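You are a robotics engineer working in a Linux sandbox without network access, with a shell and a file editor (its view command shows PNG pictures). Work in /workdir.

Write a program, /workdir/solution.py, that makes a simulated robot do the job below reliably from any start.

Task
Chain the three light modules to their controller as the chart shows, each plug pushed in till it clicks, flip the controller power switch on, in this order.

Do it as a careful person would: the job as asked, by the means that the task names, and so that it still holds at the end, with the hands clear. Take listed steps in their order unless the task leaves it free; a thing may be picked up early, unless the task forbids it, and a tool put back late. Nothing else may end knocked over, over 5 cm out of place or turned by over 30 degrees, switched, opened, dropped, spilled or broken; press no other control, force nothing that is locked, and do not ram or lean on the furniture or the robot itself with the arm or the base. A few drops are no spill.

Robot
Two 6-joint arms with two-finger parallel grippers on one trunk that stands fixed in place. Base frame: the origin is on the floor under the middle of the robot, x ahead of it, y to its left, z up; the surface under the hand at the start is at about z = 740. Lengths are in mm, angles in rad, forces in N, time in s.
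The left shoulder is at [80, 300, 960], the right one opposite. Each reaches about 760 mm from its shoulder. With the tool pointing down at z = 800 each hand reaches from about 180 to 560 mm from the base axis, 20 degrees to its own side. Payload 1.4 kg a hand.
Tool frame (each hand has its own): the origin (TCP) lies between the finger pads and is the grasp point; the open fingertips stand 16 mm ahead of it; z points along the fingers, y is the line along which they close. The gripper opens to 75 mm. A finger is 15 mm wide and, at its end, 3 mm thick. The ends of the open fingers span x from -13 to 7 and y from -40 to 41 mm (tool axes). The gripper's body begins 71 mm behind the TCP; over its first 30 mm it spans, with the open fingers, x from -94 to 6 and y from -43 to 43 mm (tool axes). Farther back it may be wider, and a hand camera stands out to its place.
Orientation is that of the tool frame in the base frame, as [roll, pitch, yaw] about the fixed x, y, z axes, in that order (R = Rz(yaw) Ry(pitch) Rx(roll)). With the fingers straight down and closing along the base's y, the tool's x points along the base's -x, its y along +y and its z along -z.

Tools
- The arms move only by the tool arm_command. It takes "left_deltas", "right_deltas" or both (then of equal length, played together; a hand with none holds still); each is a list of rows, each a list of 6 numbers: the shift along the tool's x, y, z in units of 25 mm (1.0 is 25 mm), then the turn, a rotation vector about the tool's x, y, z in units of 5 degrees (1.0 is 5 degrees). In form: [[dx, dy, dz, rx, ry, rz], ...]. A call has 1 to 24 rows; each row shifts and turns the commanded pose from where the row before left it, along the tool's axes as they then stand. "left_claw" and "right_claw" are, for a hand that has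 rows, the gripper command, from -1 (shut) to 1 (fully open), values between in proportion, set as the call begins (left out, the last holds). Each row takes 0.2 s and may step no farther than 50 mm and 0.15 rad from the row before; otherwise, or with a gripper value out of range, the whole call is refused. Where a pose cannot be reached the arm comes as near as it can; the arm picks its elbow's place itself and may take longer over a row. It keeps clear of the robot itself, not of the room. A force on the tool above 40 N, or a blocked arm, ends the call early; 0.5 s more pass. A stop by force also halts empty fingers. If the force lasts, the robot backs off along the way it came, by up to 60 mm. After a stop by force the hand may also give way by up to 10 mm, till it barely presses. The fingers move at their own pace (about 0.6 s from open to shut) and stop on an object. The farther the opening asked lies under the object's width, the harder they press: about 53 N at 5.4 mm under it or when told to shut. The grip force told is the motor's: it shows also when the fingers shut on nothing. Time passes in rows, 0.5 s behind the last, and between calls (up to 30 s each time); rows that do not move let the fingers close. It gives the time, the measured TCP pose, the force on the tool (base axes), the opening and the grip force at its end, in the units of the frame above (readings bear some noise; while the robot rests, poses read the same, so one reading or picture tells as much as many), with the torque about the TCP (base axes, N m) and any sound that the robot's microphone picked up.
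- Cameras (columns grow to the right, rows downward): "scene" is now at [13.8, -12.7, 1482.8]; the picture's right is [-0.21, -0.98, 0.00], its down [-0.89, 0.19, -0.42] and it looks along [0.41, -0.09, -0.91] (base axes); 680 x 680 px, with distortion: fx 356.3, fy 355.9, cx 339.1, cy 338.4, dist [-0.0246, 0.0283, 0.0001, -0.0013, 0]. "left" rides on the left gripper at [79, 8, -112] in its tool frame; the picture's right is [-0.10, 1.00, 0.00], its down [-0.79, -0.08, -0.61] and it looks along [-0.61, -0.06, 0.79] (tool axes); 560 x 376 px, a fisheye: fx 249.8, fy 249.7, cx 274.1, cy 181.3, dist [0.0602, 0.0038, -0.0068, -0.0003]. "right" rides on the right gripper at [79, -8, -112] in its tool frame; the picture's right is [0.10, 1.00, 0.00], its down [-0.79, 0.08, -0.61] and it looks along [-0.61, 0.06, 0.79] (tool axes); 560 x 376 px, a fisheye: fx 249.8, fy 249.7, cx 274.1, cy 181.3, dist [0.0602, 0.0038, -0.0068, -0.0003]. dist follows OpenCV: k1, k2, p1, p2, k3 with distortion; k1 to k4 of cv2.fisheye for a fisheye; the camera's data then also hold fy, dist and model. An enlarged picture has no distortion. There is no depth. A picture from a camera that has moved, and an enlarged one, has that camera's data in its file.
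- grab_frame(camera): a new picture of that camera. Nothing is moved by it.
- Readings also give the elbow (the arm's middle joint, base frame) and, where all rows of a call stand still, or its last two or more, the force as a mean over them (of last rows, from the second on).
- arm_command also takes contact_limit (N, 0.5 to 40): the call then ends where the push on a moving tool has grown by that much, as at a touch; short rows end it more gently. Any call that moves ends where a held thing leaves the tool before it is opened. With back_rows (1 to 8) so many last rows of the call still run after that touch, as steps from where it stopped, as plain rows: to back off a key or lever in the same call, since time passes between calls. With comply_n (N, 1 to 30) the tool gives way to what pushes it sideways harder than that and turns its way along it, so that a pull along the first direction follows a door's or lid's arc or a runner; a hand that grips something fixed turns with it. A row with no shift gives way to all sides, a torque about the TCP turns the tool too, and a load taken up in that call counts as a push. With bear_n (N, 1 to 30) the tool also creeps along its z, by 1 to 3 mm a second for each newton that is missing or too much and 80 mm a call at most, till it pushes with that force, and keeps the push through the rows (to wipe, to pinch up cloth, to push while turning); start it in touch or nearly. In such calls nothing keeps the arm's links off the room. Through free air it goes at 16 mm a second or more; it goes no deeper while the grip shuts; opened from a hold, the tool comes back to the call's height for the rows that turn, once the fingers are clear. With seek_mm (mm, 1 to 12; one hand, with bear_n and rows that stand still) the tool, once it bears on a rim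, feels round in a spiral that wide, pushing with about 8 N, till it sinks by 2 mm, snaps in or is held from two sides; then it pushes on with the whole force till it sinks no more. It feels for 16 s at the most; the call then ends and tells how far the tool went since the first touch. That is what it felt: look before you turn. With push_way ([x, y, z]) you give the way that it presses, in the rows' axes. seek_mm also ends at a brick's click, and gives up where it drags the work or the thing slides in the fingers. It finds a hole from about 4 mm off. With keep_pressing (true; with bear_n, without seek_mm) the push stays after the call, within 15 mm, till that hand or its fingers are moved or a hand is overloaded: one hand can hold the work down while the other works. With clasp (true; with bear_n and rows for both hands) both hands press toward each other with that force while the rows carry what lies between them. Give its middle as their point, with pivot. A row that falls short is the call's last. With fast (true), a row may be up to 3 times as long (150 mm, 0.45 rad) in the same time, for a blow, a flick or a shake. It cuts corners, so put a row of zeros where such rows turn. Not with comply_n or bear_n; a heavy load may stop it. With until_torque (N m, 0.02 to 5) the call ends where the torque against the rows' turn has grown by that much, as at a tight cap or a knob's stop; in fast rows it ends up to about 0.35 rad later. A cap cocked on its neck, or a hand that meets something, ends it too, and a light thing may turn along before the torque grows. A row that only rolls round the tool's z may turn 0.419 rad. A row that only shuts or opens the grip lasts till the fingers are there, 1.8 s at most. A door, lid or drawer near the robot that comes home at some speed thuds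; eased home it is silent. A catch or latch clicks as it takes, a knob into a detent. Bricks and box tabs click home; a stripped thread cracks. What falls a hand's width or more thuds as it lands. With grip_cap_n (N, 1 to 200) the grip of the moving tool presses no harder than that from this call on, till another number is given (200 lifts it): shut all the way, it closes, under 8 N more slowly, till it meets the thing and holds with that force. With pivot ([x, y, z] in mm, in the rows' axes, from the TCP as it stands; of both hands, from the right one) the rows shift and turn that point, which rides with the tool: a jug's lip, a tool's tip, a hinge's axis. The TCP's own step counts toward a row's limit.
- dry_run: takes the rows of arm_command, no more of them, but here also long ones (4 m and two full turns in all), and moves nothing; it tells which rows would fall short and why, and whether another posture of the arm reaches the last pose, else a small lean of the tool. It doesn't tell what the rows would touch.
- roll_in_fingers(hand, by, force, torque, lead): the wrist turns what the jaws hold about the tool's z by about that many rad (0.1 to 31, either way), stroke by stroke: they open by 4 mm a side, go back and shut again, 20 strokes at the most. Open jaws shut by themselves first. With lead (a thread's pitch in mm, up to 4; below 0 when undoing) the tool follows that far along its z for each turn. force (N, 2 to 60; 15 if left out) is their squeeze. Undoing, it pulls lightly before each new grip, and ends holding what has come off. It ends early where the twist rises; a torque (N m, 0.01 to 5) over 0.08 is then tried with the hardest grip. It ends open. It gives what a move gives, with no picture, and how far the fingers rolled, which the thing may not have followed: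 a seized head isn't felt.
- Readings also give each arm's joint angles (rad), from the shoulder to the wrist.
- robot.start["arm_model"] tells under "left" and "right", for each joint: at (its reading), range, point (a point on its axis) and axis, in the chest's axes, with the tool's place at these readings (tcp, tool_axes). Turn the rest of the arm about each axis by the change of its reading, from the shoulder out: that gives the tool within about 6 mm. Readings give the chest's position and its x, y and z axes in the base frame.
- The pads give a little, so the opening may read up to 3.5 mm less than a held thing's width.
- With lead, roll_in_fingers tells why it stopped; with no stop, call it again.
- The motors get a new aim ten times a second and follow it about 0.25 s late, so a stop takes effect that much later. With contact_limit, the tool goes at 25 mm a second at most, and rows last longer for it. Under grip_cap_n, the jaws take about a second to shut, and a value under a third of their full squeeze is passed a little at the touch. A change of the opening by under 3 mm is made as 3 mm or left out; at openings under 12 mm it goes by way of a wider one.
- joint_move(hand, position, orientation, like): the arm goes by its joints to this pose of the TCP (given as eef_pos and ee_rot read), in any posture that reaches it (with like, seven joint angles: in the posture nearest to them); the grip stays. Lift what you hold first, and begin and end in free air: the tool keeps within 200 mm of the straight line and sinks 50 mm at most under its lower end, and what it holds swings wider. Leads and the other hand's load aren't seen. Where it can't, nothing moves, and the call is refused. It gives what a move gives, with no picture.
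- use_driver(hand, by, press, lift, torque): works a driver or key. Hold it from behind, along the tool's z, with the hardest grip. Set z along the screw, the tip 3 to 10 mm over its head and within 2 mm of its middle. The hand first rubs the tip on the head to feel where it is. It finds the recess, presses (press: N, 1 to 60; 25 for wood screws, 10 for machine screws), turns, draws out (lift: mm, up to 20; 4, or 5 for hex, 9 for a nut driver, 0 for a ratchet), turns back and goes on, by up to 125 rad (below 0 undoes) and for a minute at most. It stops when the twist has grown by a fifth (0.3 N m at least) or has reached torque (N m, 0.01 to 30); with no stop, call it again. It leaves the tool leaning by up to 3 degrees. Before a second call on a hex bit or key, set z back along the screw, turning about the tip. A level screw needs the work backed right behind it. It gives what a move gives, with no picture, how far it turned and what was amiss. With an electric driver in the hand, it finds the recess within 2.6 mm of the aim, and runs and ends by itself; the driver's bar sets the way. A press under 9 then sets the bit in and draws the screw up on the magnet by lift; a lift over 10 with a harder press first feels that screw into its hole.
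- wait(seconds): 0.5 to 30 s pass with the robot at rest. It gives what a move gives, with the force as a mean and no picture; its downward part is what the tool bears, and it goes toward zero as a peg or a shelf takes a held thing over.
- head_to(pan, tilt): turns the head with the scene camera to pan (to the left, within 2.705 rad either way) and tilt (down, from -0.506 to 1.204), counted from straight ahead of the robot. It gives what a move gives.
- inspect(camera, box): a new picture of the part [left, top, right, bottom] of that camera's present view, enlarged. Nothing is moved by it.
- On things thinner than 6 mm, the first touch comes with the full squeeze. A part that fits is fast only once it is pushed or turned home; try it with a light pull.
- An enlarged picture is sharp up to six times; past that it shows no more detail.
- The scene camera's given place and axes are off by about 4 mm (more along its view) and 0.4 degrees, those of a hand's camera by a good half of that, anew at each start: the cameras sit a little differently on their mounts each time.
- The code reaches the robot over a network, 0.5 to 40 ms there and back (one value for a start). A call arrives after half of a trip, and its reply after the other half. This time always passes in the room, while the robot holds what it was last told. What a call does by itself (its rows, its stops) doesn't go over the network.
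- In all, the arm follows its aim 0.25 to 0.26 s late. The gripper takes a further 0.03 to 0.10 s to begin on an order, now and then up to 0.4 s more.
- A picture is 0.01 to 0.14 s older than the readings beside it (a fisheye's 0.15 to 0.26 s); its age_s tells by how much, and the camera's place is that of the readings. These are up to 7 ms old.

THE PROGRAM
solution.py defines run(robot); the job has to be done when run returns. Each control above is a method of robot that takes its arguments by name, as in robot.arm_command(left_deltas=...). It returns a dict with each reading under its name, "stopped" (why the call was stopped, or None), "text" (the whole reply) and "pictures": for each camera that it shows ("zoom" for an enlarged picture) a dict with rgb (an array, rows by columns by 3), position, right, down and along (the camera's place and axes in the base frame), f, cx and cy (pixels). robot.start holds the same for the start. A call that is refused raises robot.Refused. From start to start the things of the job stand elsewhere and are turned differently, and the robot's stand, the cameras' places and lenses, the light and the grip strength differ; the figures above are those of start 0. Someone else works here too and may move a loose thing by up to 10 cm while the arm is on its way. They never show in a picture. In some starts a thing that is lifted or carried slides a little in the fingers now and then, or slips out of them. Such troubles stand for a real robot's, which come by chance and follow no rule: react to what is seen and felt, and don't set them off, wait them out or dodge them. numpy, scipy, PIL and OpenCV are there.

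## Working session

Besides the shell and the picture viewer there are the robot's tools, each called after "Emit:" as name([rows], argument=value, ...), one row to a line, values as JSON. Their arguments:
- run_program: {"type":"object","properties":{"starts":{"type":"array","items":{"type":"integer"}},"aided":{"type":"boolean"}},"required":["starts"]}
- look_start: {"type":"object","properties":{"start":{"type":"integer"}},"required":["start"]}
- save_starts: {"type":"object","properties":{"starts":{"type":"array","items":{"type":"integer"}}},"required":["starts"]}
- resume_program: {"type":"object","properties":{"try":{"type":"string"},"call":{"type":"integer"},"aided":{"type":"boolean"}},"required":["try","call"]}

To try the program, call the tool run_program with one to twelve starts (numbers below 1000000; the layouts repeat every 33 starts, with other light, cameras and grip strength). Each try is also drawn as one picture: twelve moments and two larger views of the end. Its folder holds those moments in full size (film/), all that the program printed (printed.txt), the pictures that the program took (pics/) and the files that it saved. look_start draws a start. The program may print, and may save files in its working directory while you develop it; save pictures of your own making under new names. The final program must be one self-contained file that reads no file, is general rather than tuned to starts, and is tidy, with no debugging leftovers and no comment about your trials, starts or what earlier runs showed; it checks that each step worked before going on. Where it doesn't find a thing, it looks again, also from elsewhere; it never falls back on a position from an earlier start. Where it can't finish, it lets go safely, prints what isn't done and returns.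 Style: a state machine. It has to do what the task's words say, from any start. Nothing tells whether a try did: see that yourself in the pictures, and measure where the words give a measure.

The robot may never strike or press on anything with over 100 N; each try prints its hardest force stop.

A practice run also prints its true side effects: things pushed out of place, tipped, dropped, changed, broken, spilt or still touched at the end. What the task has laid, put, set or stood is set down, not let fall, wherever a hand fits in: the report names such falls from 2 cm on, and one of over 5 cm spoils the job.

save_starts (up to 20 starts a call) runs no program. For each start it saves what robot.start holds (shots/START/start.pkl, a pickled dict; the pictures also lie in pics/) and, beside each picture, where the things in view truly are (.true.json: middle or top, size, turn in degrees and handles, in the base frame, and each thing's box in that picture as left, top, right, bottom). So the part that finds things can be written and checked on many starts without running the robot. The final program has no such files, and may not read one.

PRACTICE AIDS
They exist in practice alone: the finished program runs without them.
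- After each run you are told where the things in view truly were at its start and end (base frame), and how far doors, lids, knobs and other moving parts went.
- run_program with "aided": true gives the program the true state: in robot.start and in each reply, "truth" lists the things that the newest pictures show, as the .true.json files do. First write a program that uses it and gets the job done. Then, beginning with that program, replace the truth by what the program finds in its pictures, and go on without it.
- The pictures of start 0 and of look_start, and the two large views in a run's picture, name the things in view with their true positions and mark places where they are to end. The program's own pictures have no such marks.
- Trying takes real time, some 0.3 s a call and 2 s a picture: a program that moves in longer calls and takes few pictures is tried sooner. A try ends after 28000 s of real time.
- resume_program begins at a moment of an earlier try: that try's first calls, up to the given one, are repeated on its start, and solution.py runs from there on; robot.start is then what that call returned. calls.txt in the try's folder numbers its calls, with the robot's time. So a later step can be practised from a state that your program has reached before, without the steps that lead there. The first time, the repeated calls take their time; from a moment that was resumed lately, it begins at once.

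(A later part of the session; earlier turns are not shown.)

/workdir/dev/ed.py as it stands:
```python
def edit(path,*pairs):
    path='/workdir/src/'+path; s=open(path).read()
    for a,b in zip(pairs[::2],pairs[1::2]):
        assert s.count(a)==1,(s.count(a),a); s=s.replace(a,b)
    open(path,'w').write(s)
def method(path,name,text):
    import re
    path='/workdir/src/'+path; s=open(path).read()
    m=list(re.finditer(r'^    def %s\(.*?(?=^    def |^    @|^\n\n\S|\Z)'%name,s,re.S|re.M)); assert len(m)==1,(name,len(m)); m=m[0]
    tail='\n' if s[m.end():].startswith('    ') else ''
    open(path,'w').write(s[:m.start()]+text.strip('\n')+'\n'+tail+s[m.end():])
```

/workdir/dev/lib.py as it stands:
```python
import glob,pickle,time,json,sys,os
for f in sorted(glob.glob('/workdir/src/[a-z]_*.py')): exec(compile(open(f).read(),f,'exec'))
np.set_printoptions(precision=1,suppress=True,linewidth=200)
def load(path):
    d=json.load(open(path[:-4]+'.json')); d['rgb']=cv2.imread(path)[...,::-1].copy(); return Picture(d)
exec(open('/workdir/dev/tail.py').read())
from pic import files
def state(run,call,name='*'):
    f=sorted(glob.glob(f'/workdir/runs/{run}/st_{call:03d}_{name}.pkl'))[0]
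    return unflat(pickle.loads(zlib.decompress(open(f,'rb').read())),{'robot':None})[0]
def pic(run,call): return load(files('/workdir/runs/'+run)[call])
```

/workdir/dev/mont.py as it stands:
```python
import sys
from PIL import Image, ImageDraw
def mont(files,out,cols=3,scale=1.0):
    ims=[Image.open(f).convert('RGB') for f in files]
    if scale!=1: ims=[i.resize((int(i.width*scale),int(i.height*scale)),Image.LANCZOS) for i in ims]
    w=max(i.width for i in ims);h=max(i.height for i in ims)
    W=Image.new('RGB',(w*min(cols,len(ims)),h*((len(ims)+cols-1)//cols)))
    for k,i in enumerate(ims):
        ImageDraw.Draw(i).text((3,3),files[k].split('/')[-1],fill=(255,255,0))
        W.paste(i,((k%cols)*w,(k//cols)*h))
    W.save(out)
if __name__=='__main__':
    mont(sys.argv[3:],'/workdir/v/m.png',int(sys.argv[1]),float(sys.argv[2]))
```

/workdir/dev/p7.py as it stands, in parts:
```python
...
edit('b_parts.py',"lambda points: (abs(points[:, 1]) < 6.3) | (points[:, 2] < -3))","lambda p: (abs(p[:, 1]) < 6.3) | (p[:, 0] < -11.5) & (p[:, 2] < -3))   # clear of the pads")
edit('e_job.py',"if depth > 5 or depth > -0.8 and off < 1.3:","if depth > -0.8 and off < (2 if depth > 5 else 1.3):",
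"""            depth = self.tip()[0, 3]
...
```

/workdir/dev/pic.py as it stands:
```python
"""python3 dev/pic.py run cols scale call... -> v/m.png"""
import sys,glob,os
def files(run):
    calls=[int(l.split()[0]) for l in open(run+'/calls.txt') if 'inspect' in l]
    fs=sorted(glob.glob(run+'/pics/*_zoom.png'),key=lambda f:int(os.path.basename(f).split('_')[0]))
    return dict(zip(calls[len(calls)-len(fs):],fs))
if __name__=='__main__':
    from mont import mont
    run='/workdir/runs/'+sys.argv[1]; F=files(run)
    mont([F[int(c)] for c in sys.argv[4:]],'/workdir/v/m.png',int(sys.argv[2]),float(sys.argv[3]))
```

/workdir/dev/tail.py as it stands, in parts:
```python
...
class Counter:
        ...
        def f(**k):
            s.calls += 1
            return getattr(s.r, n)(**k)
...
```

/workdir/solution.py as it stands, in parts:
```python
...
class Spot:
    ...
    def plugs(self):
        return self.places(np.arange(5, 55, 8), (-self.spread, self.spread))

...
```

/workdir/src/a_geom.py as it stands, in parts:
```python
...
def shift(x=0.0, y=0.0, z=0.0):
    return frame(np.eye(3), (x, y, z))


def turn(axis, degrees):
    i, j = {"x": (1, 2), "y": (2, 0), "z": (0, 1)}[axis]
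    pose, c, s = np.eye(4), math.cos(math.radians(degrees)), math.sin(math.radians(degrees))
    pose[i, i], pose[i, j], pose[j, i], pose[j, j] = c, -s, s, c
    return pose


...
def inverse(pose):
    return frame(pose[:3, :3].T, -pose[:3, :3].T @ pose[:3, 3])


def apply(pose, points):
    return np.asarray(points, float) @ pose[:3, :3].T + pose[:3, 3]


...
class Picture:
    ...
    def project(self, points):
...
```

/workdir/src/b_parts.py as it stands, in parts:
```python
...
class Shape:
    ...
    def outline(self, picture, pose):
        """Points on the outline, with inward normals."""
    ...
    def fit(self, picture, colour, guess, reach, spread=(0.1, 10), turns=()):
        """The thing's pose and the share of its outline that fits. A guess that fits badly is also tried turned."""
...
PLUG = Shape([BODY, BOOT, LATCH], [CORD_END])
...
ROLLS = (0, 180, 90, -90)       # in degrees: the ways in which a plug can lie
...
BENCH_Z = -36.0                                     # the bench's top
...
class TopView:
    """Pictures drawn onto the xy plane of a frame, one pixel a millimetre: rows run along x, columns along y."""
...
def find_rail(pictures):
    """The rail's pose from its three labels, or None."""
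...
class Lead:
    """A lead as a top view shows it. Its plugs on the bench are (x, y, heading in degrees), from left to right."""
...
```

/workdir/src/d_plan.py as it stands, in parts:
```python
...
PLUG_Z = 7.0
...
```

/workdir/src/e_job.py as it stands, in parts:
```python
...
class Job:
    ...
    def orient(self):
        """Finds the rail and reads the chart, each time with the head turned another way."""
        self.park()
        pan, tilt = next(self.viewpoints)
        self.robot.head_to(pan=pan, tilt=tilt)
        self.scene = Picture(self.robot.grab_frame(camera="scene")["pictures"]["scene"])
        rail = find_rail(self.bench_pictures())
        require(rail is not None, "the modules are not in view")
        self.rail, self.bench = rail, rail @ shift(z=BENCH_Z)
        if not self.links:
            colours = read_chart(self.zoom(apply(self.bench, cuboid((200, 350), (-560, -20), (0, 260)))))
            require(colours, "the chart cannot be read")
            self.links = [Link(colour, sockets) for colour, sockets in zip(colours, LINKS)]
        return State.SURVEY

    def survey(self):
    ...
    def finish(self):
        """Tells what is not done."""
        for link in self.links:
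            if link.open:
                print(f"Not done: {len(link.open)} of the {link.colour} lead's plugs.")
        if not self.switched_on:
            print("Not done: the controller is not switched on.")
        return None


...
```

```bash
cd /workdir/dev && python3 - <<'E'
from ed import *
edit('e_job.py','''        for link in self.links:
            if link.open:
                print(f"Not done: {len(link.open)} of the {link.colour} lead's plugs.")
''','''        if not self.links:
            print("Not done: no lead is plugged in.")
        for link in self.links:
            if link.open:
                print(f"Not done: {len(link.open)} of the {link.colour} lead's plugs still to be plugged in.")
''')
E
cd .. && ./mk final && grep -n -i -E "dbg|debug|truth|start [0-9]|run [0-9]|open\(|imwrite|pickle|print\(" solution.py; python3 -m pyflakes solution.py 2>&1 | head; sed -n '/^class Job/,/def pinch/p' solution.py; cp solution.py final_v1.py
```

```text
1461 solution.py
1191:                print(f"{state.name.lower()}: {trouble}")
1451:            print("Not done: no lead is plugged in.")
1454:                print(f"Not done: {len(link.open)} of the {link.colour} lead's plugs still to be plugged in.")
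1456:            print("Not done: the controller is not switched on.")
python3.13: No module named pyflakes
class Job:
    """Each state is the method of its name; it returns the next state."""

    def __init__(self, robot):
        self.robot = robot
        self.hands = [Hand(robot, side) for side in ("left", "right")]
        self.viewpoints = itertools.cycle(VIEWPOINTS)
        self.scene = self.rail = self.bench = None
        self.links = []
        self.plan = self.hand = None    # the carry or pick under way, and its hand
        self.held = None                # the plug in the tool frame
        self.socket = None              # the socket's mouth, as the hand's camera sees it
        self.way_down = []              # poses that set down what the hand holds
        self.switched_on = False
        self.setbacks = self.carries = self.entries = 0

    def work(self):
        state = State.ORIENT
        while state:
            try:
                state = getattr(self, state.name.lower())()
            except Exception as trouble:        # a setback, a refused call, or a picture that makes no sense
                print(f"{state.name.lower()}: {trouble}")
                self.setbacks += 1
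                state = State.RECOVER if state is not State.RECOVER else State.FINISH

    def park(self):
        for hand in self.hands:
            hand.parked = hand.parked or any(hand.swing(PARK) for _ in range(3))
            require(hand.parked, f"the {hand.side} arm did not get out of the way")

    def zoom(self, points):
        return Picture(self.robot.inspect(camera="scene", box=self.scene.box(points))["pictures"]["zoom"])

    def bench_pictures(self):
        return [self.zoom(cuboid((260, 640), (y - 210, y + 210), [BENCH_HEIGHT])) for y in (300, -80, -460)]

    def orient(self):
        """Finds the rail and reads the chart, each time with the head turned another way."""
        self.park()
        pan, tilt = next(self.viewpoints)
        self.robot.head_to(pan=pan, tilt=tilt)
        self.scene = Picture(self.robot.grab_frame(camera="scene")["pictures"]["scene"])
        rail = find_rail(self.bench_pictures())
        require(rail is not None, "the modules are not in view")
        self.rail, self.bench = rail, rail @ shift(z=BENCH_Z)
        if not self.links:
            colours = read_chart(self.zoom(apply(self.bench, cuboid((200, 350), (-560, -20), (0, 260)))))
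            require(colours, "the chart cannot be read")
            self.links = [Link(colour, sockets) for colour, sockets in zip(colours, LINKS)]
        return State.SURVEY

    def survey(self):
        """Looks at the leads and the sockets, and chooses what to do next."""
        self.park()
        planner = Planner(self.hands, self.bench, self.links, self.bench_pictures())
        if not any(link.open for link in self.links):
            return State.FINISH if self.switched_on else State.SWITCH
        self.plan = planner.next_pick() or (planner.next_carry() if self.carries < MOST_CARRIES else None)
        require(self.plan, "no lead can be taken as they lie")
        self.hand = self.plan.hand
        return State.PICK if isinstance(self.plan, Pick) else State.PINCH

    def pinch(self):unused: ['align', 'finish', 'orient', 'pinch', 'push', 'recover', 'release', 'survey', 'switch']
long: []
```

Emit:
run_program(starts=[316,320,321,323,325,326,327,329,297,298,300,303])

```text
start 316: the program ran to its end; ended at 487 s after 380 calls; force stops 0; side effects: none; picture: runs/043_start316/film.png
truly, at the start (base frame, mm): yellow patch lead middle [400.0, -184.0, 743.0]; yellow plug middle [372.0, -81.0, 747.0], turned -13.0 degrees; yellow plug middle [470.0, -104.0, 747.0], turned -13.0 degrees; blue patch lead middle [444.0, -332.0, 743.0]; blue plug middle [465.0, -436.0, 747.0], turned 163.0 degrees; blue plug middle [369.0, -407.0, 747.0], turned 163.0 degrees; red patch lead middle [352.0, 158.0, 743.0]; red plug middle [342.0, 263.0, 747.0], turned -22.0 degrees; red plug middle [434.0, 225.0, 747.0], turned -22.0 degrees; controller power switch middle [555.0, 220.0, 819.0], turned to -7.0 degrees (shut -7.0, open 7.0);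 wiring chart middle [804.0, -148.0, 873.0], turned -75.0 degrees
truly, at the end (base frame, mm): yellow patch lead middle [401.0, 102.0, 760.0]; yellow plug middle [492.0, 160.0, 775.0], turned -90.0 degrees; yellow plug middle [492.0, 45.0, 776.0], turned -90.0 degrees; blue patch lead middle [400.0, -100.0, 761.0]; blue plug middle [492.0, -45.0, 776.0], turned -90.0 degrees; blue plug middle [491.0, -155.0, 776.0], turned -90.0 degrees; red patch lead middle [400.0, -299.0, 764.0]; red plug middle [492.0, -245.0, 776.0], turned -90.0 degrees; red plug middle [492.0, -355.0, 775.0], turned -90.0 degrees; controller power switch middle [555.0, 220.0, 819.0], turned to 7.0 degrees (shut -7.0, open 7.0)
truly, parts that move: controller power switch turns from -7 (shut) to 7 (open) degrees: -7 at the start, -7 to 7 on the way, 7 at the end

start 320: the program ran to its end; ended at 484 s after 355 calls; force stops 0; side effects: none; picture: runs/043_start320/film.png
truly, at the start (base frame, mm): yellow patch lead middle [428.0, -55.0, 743.0]; yellow plug middle [366.0, 31.0, 747.0], turned 8.0 degrees; yellow plug middle [465.0, 45.0, 747.0], turned 8.0 degrees; blue patch lead middle [456.0, -254.0, 743.0]; blue plug middle [460.0, -362.0, 747.0], turned 152.0 degrees; blue plug middle [372.0, -315.0, 747.0], turned 152.0 degrees; red patch lead middle [361.0, 227.0, 743.0]; red plug middle [355.0, 332.0, 747.0], turned -25.0 degrees; red plug middle [446.0, 291.0, 747.0], turned -25.0 degrees; controller power switch middle [555.0, 320.0, 819.0], turned to -7.0 degrees (shut -7.0, open 7.0)
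truly, at the end (base frame, mm): yellow patch lead middle [401.0, 202.0, 760.0]; yellow plug middle [492.0, 260.0, 775.0], turned -90.0 degrees; yellow plug middle [492.0, 145.0, 776.0], turned -90.0 degrees; blue patch lead middle [401.0, -4.0, 761.0]; blue plug middle [492.0, 55.0, 776.0], turned -90.0 degrees; blue plug middle [492.0, -55.0, 776.0], turned -90.0 degrees; red patch lead middle [400.0, -200.0, 760.0]; red plug middle [492.0, -145.0, 776.0], turned -90.0 degrees; red plug middle [492.0, -255.0, 776.0], turned -90.0 degrees; controller power switch middle [555.0, 320.0, 819.0], turned to 7.0 degrees (shut -7.0, open 7.0)
truly, parts that move: controller power switch turns from -7 (shut) to 7 (open) degrees: -7 at the start, -7 to 7 on the way, 7 at the end

start 321: the program ran to its end; ended at 477 s after 358 calls; force stops 0; side effects: none; picture: runs/043_start321/film.png
truly, at the start (base frame, mm): yellow patch lead middle [470.0, -146.0, 743.0]; yellow plug middle [380.0, -89.0, 747.0], turned 29.0 degrees; yellow plug middle [467.0, -40.0, 747.0], turned 29.0 degrees; blue patch lead middle [470.0, -366.0, 743.0]; blue plug middle [459.0, -471.0, 747.0], turned 146.0 degrees; blue plug middle [376.0, -415.0, 747.0], turned 146.0 degrees; red patch lead middle [476.0, 99.0, 743.0]; red plug middle [400.0, 173.0, 747.0], turned 18.0 degrees; red plug middle [495.0, 204.0, 747.0], turned 18.0 degrees; controller power switch middle [605.0, 170.0, 819.0], turned to -7.0 degrees (shut -7.0, open 7.0)
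truly, at the end (base frame, mm): yellow patch lead middle [452.0, 49.0, 758.0]; yellow plug middle [542.0, 110.0, 776.0], turned -90.0 degrees; yellow plug middle [542.0, -5.0, 776.0], turned -90.0 degrees; blue patch lead middle [450.0, -150.0, 760.0]; blue plug middle [542.0, -95.0, 776.0], turned -91.0 degrees; blue plug middle [541.0, -205.0, 775.0], turned -90.0 degrees; red patch lead middle [451.0, -350.0, 760.0]; red plug middle [542.0, -295.0, 775.0], turned -90.0 degrees; red plug middle [542.0, -405.0, 776.0], turned -90.0 degrees; controller power switch middle [605.0, 170.0, 819.0], turned to 7.0 degrees (shut -7.0, open 7.0)
truly, parts that move: controller power switch turns from -7 (shut) to 7 (open) degrees: -7 at the start, -7 to 7 on the way, 7 at the end

start 323: the program ran to its end; ended at 445 s after 340 calls; force stops 0; side effects: none; picture: runs/043_start323/film.png
truly, at the start (base frame, mm): yellow patch lead middle [365.0, -67.0, 743.0]; yellow plug middle [343.0, 37.0, 747.0], turned -16.0 degrees; yellow plug middle [439.0, 9.0, 747.0], turned -16.0 degrees; blue patch lead middle [419.0, -283.0, 743.0]; blue plug middle [449.0, -385.0, 747.0], turned 168.0 degrees; blue plug middle [351.0, -364.0, 747.0], turned 168.0 degrees; red patch lead middle [410.0, 59.0, 743.0]; red plug middle [370.0, 149.0, 747.0], turned 0.0 degrees; red plug middle [470.0, 149.0, 747.0], turned 0.0 degrees; controller power switch middle [555.0, 220.0, 819.0], turned to -7.0 degrees (shut -7.0, open 7.0); wiring chart middle [775.0, -56.0, 873.0], turned -102.0 degrees
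truly, at the end (base frame, mm): yellow patch lead middle [401.0, 102.0, 760.0]; yellow plug middle [491.0, 160.0, 775.0], turned -90.0 degrees; yellow plug middle [492.0, 45.0, 776.0], turned -90.0 degrees; blue patch lead middle [401.0, -100.0, 761.0]; blue plug middle [492.0, -45.0, 776.0], turned -90.0 degrees; blue plug middle [492.0, -155.0, 776.0], turned -90.0 degrees; red patch lead middle [403.0, -291.0, 762.0]; red plug middle [492.0, -245.0, 776.0], turned -90.0 degrees; red plug middle [492.0, -355.0, 776.0], turned -90.0 degrees; controller power switch middle [555.0, 220.0, 819.0], turned to 7.0 degrees (shut -7.0, open 7.0)
truly, parts that move: controller power switch turns from -7 (shut) to 7 (open) degrees: -7 at the start, -7 to 7 on the way, 7 at the end

start 325: the program ran to its end; ended at 469 s after 344 calls; force stops 0; side effects: none; picture: runs/043_start325/film.png
truly, at the start (base frame, mm): yellow patch lead middle [411.0, -129.0, 743.0]; yellow plug middle [402.0, -23.0, 747.0], turned -23.0 degrees; yellow plug middle [494.0, -62.0, 747.0], turned -23.0 degrees; blue patch lead middle [387.0, -336.0, 743.0]; blue plug middle [484.0, -381.0, 747.0], turned -143.0 degrees; blue plug middle [404.0, -441.0, 747.0], turned -143.0 degrees; red patch lead middle [434.0, -25.0, 743.0]; red plug middle [405.0, 77.0, 747.0], turned -12.0 degrees; red plug middle [502.0, 56.0, 747.0], turned -12.0 degrees; controller power switch middle [605.0, 170.0, 819.0], turned to -7.0 degrees (shut -7.0, open 7.0)
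truly, at the end (base frame, mm): yellow patch lead middle [451.0, 52.0, 760.0]; yellow plug middle [542.0, 110.0, 776.0], turned -90.0 degrees; yellow plug middle [542.0, -5.0, 776.0], turned -90.0 degrees; blue patch lead middle [450.0, -150.0, 760.0]; blue plug middle [542.0, -95.0, 776.0], turned -89.0 degrees; blue plug middle [541.0, -205.0, 775.0], turned -90.0 degrees; red patch lead middle [450.0, -350.0, 760.0]; red plug middle [542.0, -295.0, 775.0], turned -90.0 degrees; red plug middle [542.0, -405.0, 776.0], turned -90.0 degrees; controller power switch middle [605.0, 170.0, 819.0], turned to 7.0 degrees (shut -7.0, open 7.0)
truly, parts that move: controller power switch turns from -7 (shut) to 7 (open) degrees: -7 at the start, -7 to 7 on the way, 7 at the end

start 326: the program ran to its end; ended at 506 s after 374 calls; force stops 0; side effects: none; picture: runs/043_start326/film.png
truly, at the start (base frame, mm): yellow patch lead middle [399.0, -135.0, 743.0]; yellow plug middle [363.0, -35.0, 747.0], turned -8.0 degrees; yellow plug middle [462.0, -49.0, 747.0], turned -8.0 degrees; blue patch lead middle [452.0, -251.0, 743.0]; blue plug middle [472.0, -355.0, 747.0], turned 163.0 degrees; blue plug middle [376.0, -326.0, 747.0], turned 163.0 degrees; red patch lead middle [454.0, 165.0, 743.0]; red plug middle [394.0, 253.0, 747.0], turned 6.0 degrees; red plug middle [494.0, 263.0, 747.0], turned 6.0 degrees; controller power switch middle [605.0, 170.0, 819.0], turned to -7.0 degrees (shut -7.0, open 7.0)
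truly, at the end (base frame, mm): yellow patch lead middle [451.0, 51.0, 761.0]; yellow plug middle [542.0, 110.0, 775.0], turned -90.0 degrees; yellow plug middle [542.0, -5.0, 776.0], turned -89.0 degrees; blue patch lead middle [451.0, -150.0, 760.0]; blue plug middle [542.0, -95.0, 776.0], turned -90.0 degrees; blue plug middle [542.0, -205.0, 775.0], turned -90.0 degrees; red patch lead middle [450.0, -350.0, 761.0]; red plug middle [542.0, -295.0, 776.0], turned -90.0 degrees; red plug middle [542.0, -405.0, 776.0], turned -90.0 degrees; controller power switch middle [605.0, 170.0, 819.0], turned to 7.0 degrees (shut -7.0, open 7.0)
truly, parts that move: controller power switch turns from -7 (shut) to 7 (open) degrees: -7 at the start, -7 to 7 on the way, 7 at the end

start 327: the program ran to its end; ended at 594 s after 455 calls; force stops 1, the hardest at 40 N; side effects: none; picture: runs/043_start327/film.png
truly, at the start (base frame, mm): yellow patch lead middle [408.0, -200.0, 743.0]; yellow plug middle [334.0, -123.0, 747.0], turned 16.0 degrees; yellow plug middle [430.0, -96.0, 747.0], turned 16.0 degrees; blue patch lead middle [424.0, -447.0, 743.0]; blue plug middle [425.0, -553.0, 747.0], turned 152.0 degrees; blue plug middle [336.0, -506.0, 747.0], turned 152.0 degrees; red patch lead middle [405.0, 133.0, 743.0]; red plug middle [375.0, 234.0, 747.0], turned -11.0 degrees; red plug middle [473.0, 215.0, 747.0], turned -11.0 degrees; controller power switch middle [555.0, 120.0, 819.0], turned to -7.0 degrees (shut -7.0, open 7.0)
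truly, at the end (base frame, mm): yellow patch lead middle [401.0, 2.0, 763.0]; yellow plug middle [492.0, 60.0, 776.0], turned -90.0 degrees; yellow plug middle [492.0, -55.0, 776.0], turned -90.0 degrees; blue patch lead middle [401.0, -198.0, 758.0]; blue plug middle [492.0, -145.0, 776.0], turned -90.0 degrees; blue plug middle [492.0, -255.0, 775.0], turned -90.0 degrees; red patch lead middle [370.0, -402.0, 756.0]; red plug middle [398.0, -284.0, 750.0], turned -51.0 degrees; red plug middle [492.0, -455.0, 775.0], turned -91.0 degrees; controller power switch middle [555.0, 120.0, 819.0], turned to -7.0 degrees (shut -7.0, open 7.0); wiring chart middle [762.0, -237.0, 873.0], turned -92.0 degrees
truly, parts that move: controller power switch turns from -7 (shut) to 7 (open) degrees: -7 at the start, -7 to -7 on the way, -7 at the end
pick: the plug is not where it was
pick: the plug is not where it was
pick: the plug is not where it was
pick: the plug is not where it was
pick: the plug is not where it was
pick: the plug is not where it was
pick: the plug is not where it was
pick: the plug is not where it was
pick: the plug is not where it was
pick: the plug is not where it was
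pick: the plug is not where it was
pick: the plug is not where it was
Not done: 1 of the red lead's plugs still to be plugged in.
Not done: the controller is not switched on.

start 329: the program ran to its end; ended at 616 s after 444 calls; force stops 0; side effects: none; picture: runs/043_start329/film.png
truly, at the start (base frame, mm): yellow patch lead middle [458.0, -182.0, 743.0]; yellow plug middle [414.0, -85.0, 747.0], turned -4.0 degrees; yellow plug middle [514.0, -92.0, 747.0], turned -4.0 degrees; blue patch lead middle [427.0, -267.0, 745.0]; blue plug middle [504.0, -340.0, 747.0], turned -162.0 degrees; blue plug middle [409.0, -371.0, 747.0], turned -161.0 degrees; red patch lead middle [480.0, 153.0, 743.0]; red plug middle [408.0, 230.0, 747.0], turned 15.0 degrees; red plug middle [504.0, 256.0, 747.0], turned 15.0 degrees; controller power switch middle [605.0, 170.0, 819.0], turned to -7.0 degrees (shut -7.0, open 7.0)
truly, at the end (base frame, mm): yellow patch lead middle [450.0, 51.0, 760.0]; yellow plug middle [541.0, 110.0, 776.0], turned -90.0 degrees; yellow plug middle [542.0, -5.0, 776.0], turned -90.0 degrees; blue patch lead middle [451.0, -151.0, 762.0]; blue plug middle [542.0, -95.0, 776.0], turned -90.0 degrees; blue plug middle [542.0, -205.0, 776.0], turned -89.0 degrees; red patch lead middle [451.0, -350.0, 761.0]; red plug middle [542.0, -295.0, 776.0], turned -90.0 degrees; red plug middle [542.0, -405.0, 776.0], turned -90.0 degrees; controller power switch middle [605.0, 170.0, 819.0], turned to 7.0 degrees (shut -7.0, open 7.0)
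truly, parts that move: controller power switch turns from -7 (shut) to 7 (open) degrees: -7 at the start, -7 to 7 on the way, 7 at the end
push: the plug does not click

start 297: the program ran to its end; ended at 486 s after 381 calls; force stops 0; side effects: none; picture: runs/043_start297/film.png
truly, at the start (base frame, mm): yellow patch lead middle [371.0, -136.0, 743.0]; yellow plug middle [326.0, -40.0, 747.0], turned -3.0 degrees; yellow plug middle [426.0, -45.0, 747.0], turned -3.0 degrees; blue patch lead middle [409.0, -346.0, 743.0]; blue plug middle [426.0, -451.0, 747.0], turned 161.0 degrees; blue plug middle [331.0, -418.0, 747.0], turned 161.0 degrees; red patch lead middle [336.0, 43.0, 743.0]; red plug middle [335.0, 149.0, 747.0], turned -27.0 degrees; red plug middle [423.0, 103.0, 747.0], turned -27.0 degrees; controller power switch middle [555.0, 220.0, 819.0], turned to -7.0 degrees (shut -7.0, open 7.0); wiring chart middle [758.0, -177.0, 873.0], turned -87.0 degrees
truly, at the end (base frame, mm): yellow patch lead middle [400.0, 103.0, 761.0]; yellow plug middle [491.0, 160.0, 776.0], turned -90.0 degrees; yellow plug middle [492.0, 45.0, 776.0], turned -91.0 degrees; blue patch lead middle [401.0, -100.0, 760.0]; blue plug middle [492.0, -45.0, 776.0], turned -90.0 degrees; blue plug middle [492.0, -155.0, 776.0], turned -90.0 degrees; red patch lead middle [401.0, -300.0, 761.0]; red plug middle [492.0, -245.0, 776.0], turned -90.0 degrees; red plug middle [492.0, -355.0, 776.0], turned -90.0 degrees; controller power switch middle [555.0, 220.0, 819.0], turned to 7.0 degrees (shut -7.0, open 7.0)
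truly, parts that move: controller power switch turns from -7 (shut) to 7 (open) degrees: -7 at the start, -7 to 7 on the way, 7 at the end

start 298: the program ran to its end; ended at 474 s after 351 calls; force stops 0; side effects: none; picture: runs/043_start298/film.png
truly, at the start (base frame, mm): yellow patch lead middle [432.0, 27.0, 743.0]; yellow plug middle [371.0, 114.0, 747.0], turned 7.0 degrees; yellow plug middle [470.0, 126.0, 747.0], turned 7.0 degrees; blue patch lead middle [350.0, -194.0, 743.0]; blue plug middle [439.0, -253.0, 747.0], turned -152.0 degrees; blue plug middle [351.0, -300.0, 747.0], turned -152.0 degrees; red patch lead middle [340.0, 209.0, 743.0]; red plug middle [327.0, 314.0, 747.0], turned -21.0 degrees; red plug middle [421.0, 278.0, 747.0], turned -21.0 degrees; controller power switch middle [555.0, 320.0, 819.0], turned to -7.0 degrees (shut -7.0, open 7.0); wiring chart middle [782.0, -86.0, 873.0], turned -83.0 degrees
truly, at the end (base frame, mm): yellow patch lead middle [401.0, 203.0, 760.0]; yellow plug middle [492.0, 260.0, 776.0], turned -90.0 degrees; yellow plug middle [492.0, 145.0, 775.0], turned -90.0 degrees; blue patch lead middle [401.0, 0.0, 761.0]; blue plug middle [492.0, 55.0, 776.0], turned -91.0 degrees; blue plug middle [492.0, -55.0, 776.0], turned -90.0 degrees; red patch lead middle [400.0, -200.0, 760.0]; red plug middle [492.0, -145.0, 775.0], turned -90.0 degrees; red plug middle [492.0, -255.0, 776.0], turned -90.0 degrees; controller power switch middle [555.0, 320.0, 819.0], turned to 7.0 degrees (shut -7.0, open 7.0)
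truly, parts that move: controller power switch turns from -7 (shut) to 7 (open) degrees: -7 at the start, -7 to 7 on the way, 7 at the end

start 300: the program ran to its end; ended at 494 s after 389 calls; force stops 0; side effects: none; picture: runs/043_start300/film.png
truly, at the start (base frame, mm): yellow patch lead middle [453.0, -75.0, 743.0]; yellow plug middle [368.0, -12.0, 747.0], turned 25.0 degrees; yellow plug middle [459.0, 31.0, 747.0], turned 25.0 degrees; blue patch lead middle [390.0, -267.0, 743.0]; blue plug middle [469.0, -338.0, 747.0], turned -160.0 degrees; blue plug middle [375.0, -372.0, 747.0], turned -160.0 degrees; red patch lead middle [413.0, 97.0, 743.0]; red plug middle [344.0, 177.0, 747.0], turned 13.0 degrees; red plug middle [441.0, 199.0, 747.0], turned 13.0 degrees; controller power switch middle [555.0, 220.0, 819.0], turned to -7.0 degrees (shut -7.0, open 7.0)
truly, at the end (base frame, mm): yellow patch lead middle [401.0, 101.0, 760.0]; yellow plug middle [492.0, 160.0, 776.0], turned -89.0 degrees; yellow plug middle [492.0, 45.0, 776.0], turned -90.0 degrees; blue patch lead middle [400.0, -100.0, 762.0]; blue plug middle [492.0, -45.0, 776.0], turned -90.0 degrees; blue plug middle [492.0, -155.0, 776.0], turned -90.0 degrees; red patch lead middle [402.0, -303.0, 758.0]; red plug middle [492.0, -245.0, 776.0], turned -90.0 degrees; red plug middle [492.0, -355.0, 776.0], turned -90.0 degrees; controller power switch middle [555.0, 220.0, 819.0], turned to 7.0 degrees (shut -7.0, open 7.0)
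truly, parts that move: controller power switch turns from -7 (shut) to 7 (open) degrees: -7 at the start, -7 to 7 on the way, 7 at the end

start 303: the program ran to its end; ended at 538 s after 396 calls; force stops 0; side effects: none; picture: runs/043_start303/film.png
truly, at the start (base frame, mm): yellow patch lead middle [397.0, -29.0, 745.0]; yellow plug middle [361.0, 70.0, 747.0], turned -10.0 degrees; yellow plug middle [461.0, 57.0, 747.0], turned -9.0 degrees; blue patch lead middle [401.0, -131.0, 743.0]; blue plug middle [432.0, -231.0, 747.0], turned 169.0 degrees; blue plug middle [333.0, -215.0, 747.0], turned 167.0 degrees; red patch lead middle [423.0, 189.0, 743.0]; red plug middle [330.0, 240.0, 747.0], turned 33.0 degrees; red plug middle [413.0, 295.0, 747.0], turned 33.0 degrees; controller power switch middle [555.0, 270.0, 819.0], turned to -7.0 degrees (shut -7.0, open 7.0)
truly, at the end (base frame, mm): yellow patch lead middle [401.0, 152.0, 761.0]; yellow plug middle [492.0, 210.0, 776.0], turned -90.0 degrees; yellow plug middle [492.0, 95.0, 776.0], turned -91.0 degrees; blue patch lead middle [401.0, -50.0, 760.0]; blue plug middle [492.0, 5.0, 776.0], turned -89.0 degrees; blue plug middle [492.0, -105.0, 776.0], turned -90.0 degrees; red patch lead middle [400.0, -251.0, 760.0]; red plug middle [492.0, -195.0, 775.0], turned -90.0 degrees; red plug middle [492.0, -305.0, 776.0], turned -90.0 degrees; controller power switch middle [555.0, 270.0, 819.0], turned to 7.0 degrees (shut -7.0, open 7.0)
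truly, parts that move: controller power switch turns from -7 (shut) to 7 (open) degrees: -7 at the start, -7 to 7 on the way, 7 at the end
```

```bash
cd /workdir; cd dev; python3 - <<'E'
from pic import files
from mont import mont
F=files('/workdir/runs/043_start327'); ks=sorted(F); print(ks[-84:-50])
last=ks[-21:]
print(last)
mont([F[k] for k in ks[-84:-78]+ks[-7:-1]+[ks[-1]]][2:14],'/workdir/v/m.png',6,0.42)
E
```

```text
[290, 291, 293, 294, 296, 297, 299, 300, 302, 303, 308, 309, 310, 313, 319, 320, 321, 322, 323, 324, 327, 333, 334, 335, 336, 337, 338, 341, 347, 348, 349, 350, 351, 352]
[417, 418, 419, 420, 421, 422, 425, 431, 432, 433, 434, 435, 436, 439, 445, 446, 447, 448, 449, 450, 453]
```

View /workdir/v/m.png

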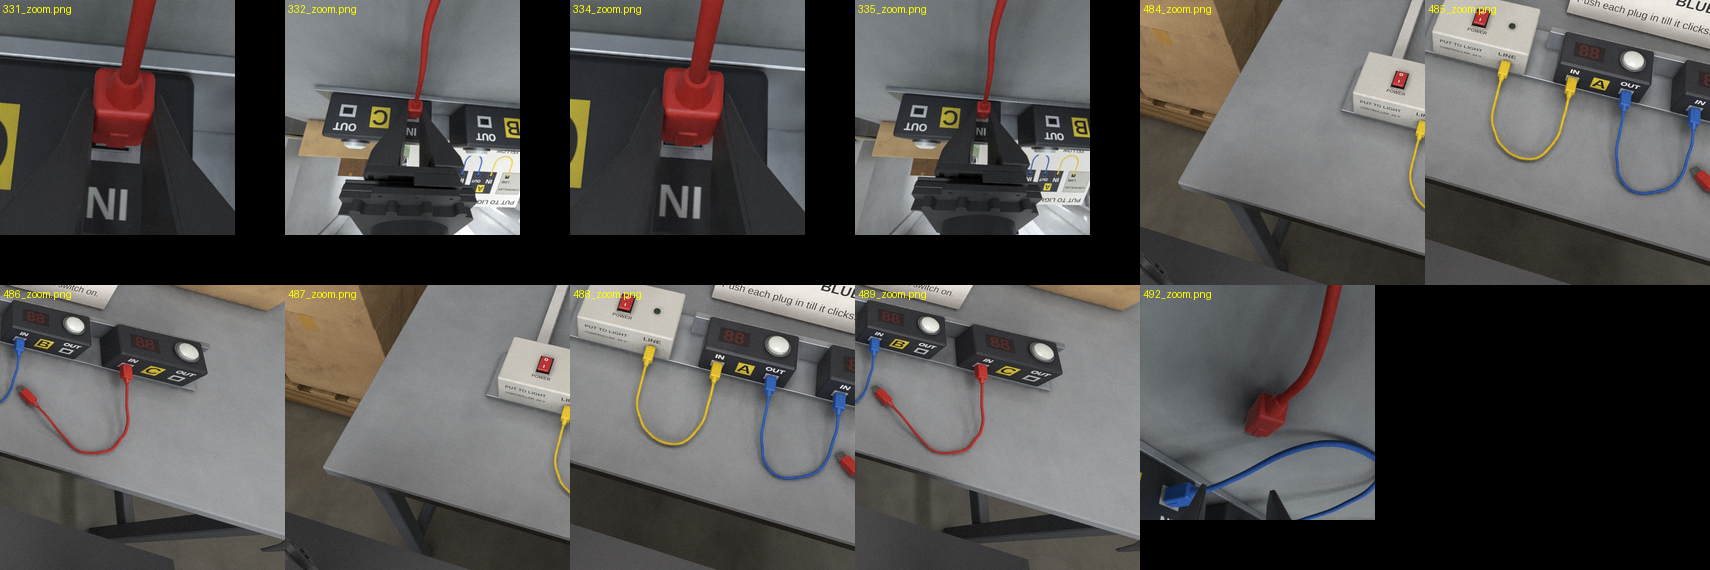

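```bash
cd /workdir/dev && python3 - <<'E'
exec(open('lib.py').read())
run='043_start327'; ims=[]
for call in (313,327,453):
    p=pic(run,call); guess=shift(398,-284,747)@turn('z',39)
    fits={r:PLUG.fit(p,'red',guess@turn('x',r),42) for r in range(-180,180,15)}
    print(call,' '.join('%d:%.2f'%(r,f[1]) for r,f in fits.items()))
    r=max(fits,key=lambda r:fits[r][1]); T=inverse(guess)@fits[r][0]; print(r,T[:3,3],Rotation.from_matrix(T[:3,:3]).as_euler('xyz',degrees=True))
    im=p.rgb[...,::-1].copy()
    for u,v in p.project(apply(fits[r][0],PLUG.outline(p,fits[r][0])[0])): cv2.circle(im,(int(u),int(v)),1,(0,255,0),-1)
    ims.append(im)
F=files('/workdir/runs/'+run); ks=[k for k in sorted(F) if 255<k<290]; print(ks)
ims=ims[:1]+[cv2.resize(pic(run,k).rgb[...,::-1],ims[0].shape[1::-1]) for k in ks[:14] if pic(run,k).rgb.shape[0]>0][-13:]
ims=[cv2.resize(i,(250,250),interpolation=cv2.INTER_AREA) for i in ims]; ims+=[ims[0]*0]*(-len(ims)%7)
cv2.imwrite('/workdir/v/m.png',np.vstack([np.hstack(ims[i:i+7]) for i in range(0,len(ims),7)]))
E
```

```text
313 -180:0.93 -165:0.93 -150:0.21 -135:0.20 -120:0.44 -105:0.46 -90:0.55 -75:0.39 -60:0.10 -45:0.17 -30:0.19 -15:0.97 0:1.00 15:1.00 30:0.21 45:0.22 60:0.31 75:0.49 90:0.62 105:0.37 120:0.12 135:0.18 150:0.26 165:0.93
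0 [-2.2  0.5  9. ] [ 0.8 14.2 -0.5]
327 -180:0.91 -165:0.91 -150:0.21 -135:0.20 -120:0.41 -105:0.49 -90:0.49 -75:0.33 -60:0.10 -45:0.18 -30:0.19 -15:0.95 0:0.99 15:0.99 30:0.19 45:0.22 60:0.41 75:0.50 90:0.62 105:0.41 120:0.11 135:0.15 150:0.32 165:0.90
0 [-1.8  0.8  8.9] [ 0.8 14.2 -0.6]
453 -180:0.92 -165:0.92 -150:0.20 -135:0.21 -120:0.40 -105:0.43 -90:0.49 -75:0.35 -60:0.11 -45:0.17 -30:0.29 -15:0.44 0:1.00 15:1.00 30:0.21 45:0.20 60:0.40 75:0.49 90:0.64 105:0.42 120:0.12 135:0.17 150:0.34 165:0.87
0 [-1.9  0.8  9.2] [ 0.8 14.1 -0.5]
[256, 259, 265, 266, 267, 268, 269, 270, 273, 275, 279, 281, 283, 287, 288]
```

View /workdir/v/m.png

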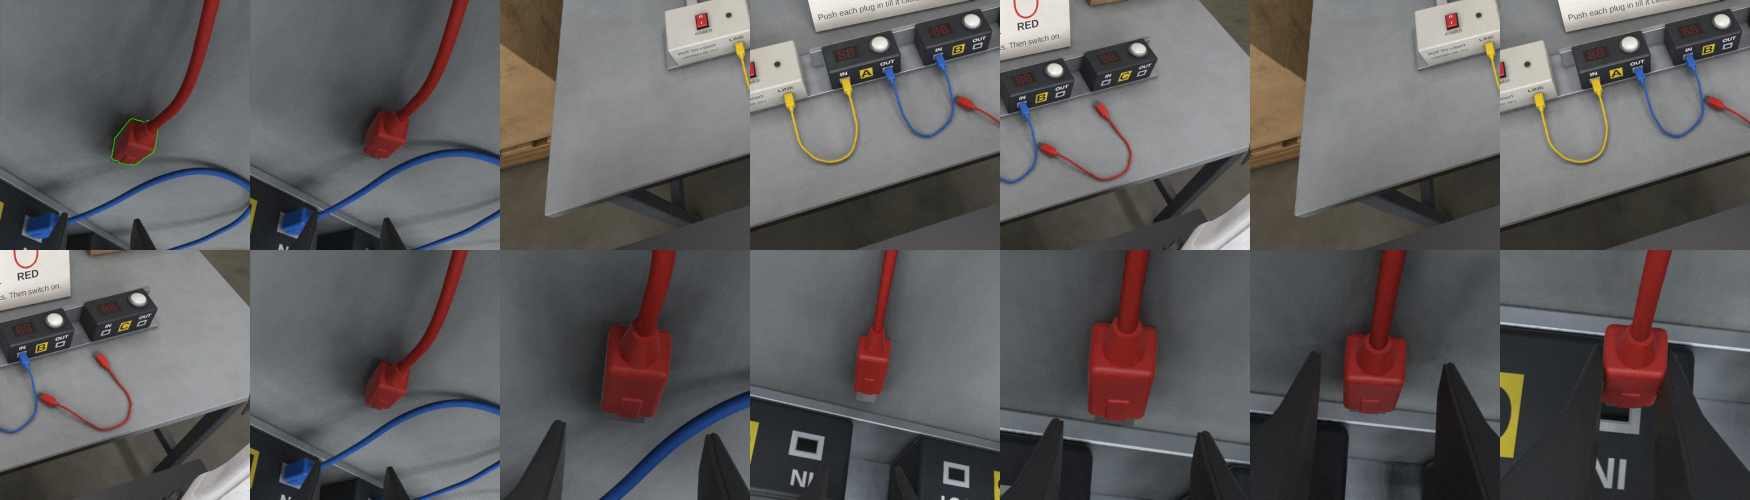

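```bash
cd /workdir/dev && python3 - <<'E'
exec(open('lib.py').read())
run='043_start327'
TURNS=[turn('z',h)@turn('y',p) for p in (0,14) for h in (0,15,-15,30,-30)][1:]
for c in (310,324,450):
    P=[pic(run,c+i) for i in (-2,-1,0)]; bench=find_rail(P)@shift(z=BENCH_Z)
    v=TopView(P,bench@shift(z=PLUG_Z),(-270,0),(-850,350)); x,y,h=Lead(v,'red').plugs[0]
    guess=bench@shift(x,y,PLUG_Z)@turn('z',h)@shift(3); p=pic(run,c+3); t=time.time()
    print(c,guess[:3,3],h,['%.2f'%PLUG.fit(p,'red',guess@turn('x',r),42)[1] for r in ROLLS],['%.2f'%PLUG.fit(p,'red',guess@T,42)[1] for T in TURNS],time.time()-t)
E
grep -h "^   plug \[" ../runs/04[012]*/printed.txt | sed 's/[][]/ /g' | awk '{print $7}' | sort -n | awk '{a[NR]=$1} END{print NR, a[1],a[2],a[3],a[int(NR*.05)],a[int(NR/2)],a[int(NR*.95)],a[NR-2],a[NR-1],a[NR]}'
```

```text
310 [ 403.7 -285.   747.5] 50.0 ['0.28', '0.30', '0.11', '0.12'] ['0.21', '1.00', '0.15', '0.67', '0.38', '0.32', '1.00', '0.20', '0.26'] 0.3781921863555908
324 [ 403.6 -283.3  748.7] 50.0 ['0.38', '0.40', '0.14', '0.11'] ['0.31', '0.99', '0.10', '0.63', '0.99', '0.32', '0.99', '0.18', '0.24'] 0.34696316719055176
450 [ 403.8 -283.   748.6] 50.0 ['0.45', '0.43', '0.25', '0.21'] ['0.35', '1.00', '0.13', '0.64', '0.43', '0.43', '1.00', '0.21', '0.27'] 0.32184600830078125
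240 -8.4 -3.7 -3.4 -2.6 0.8 3.4 4.2 4.6 4.8
```

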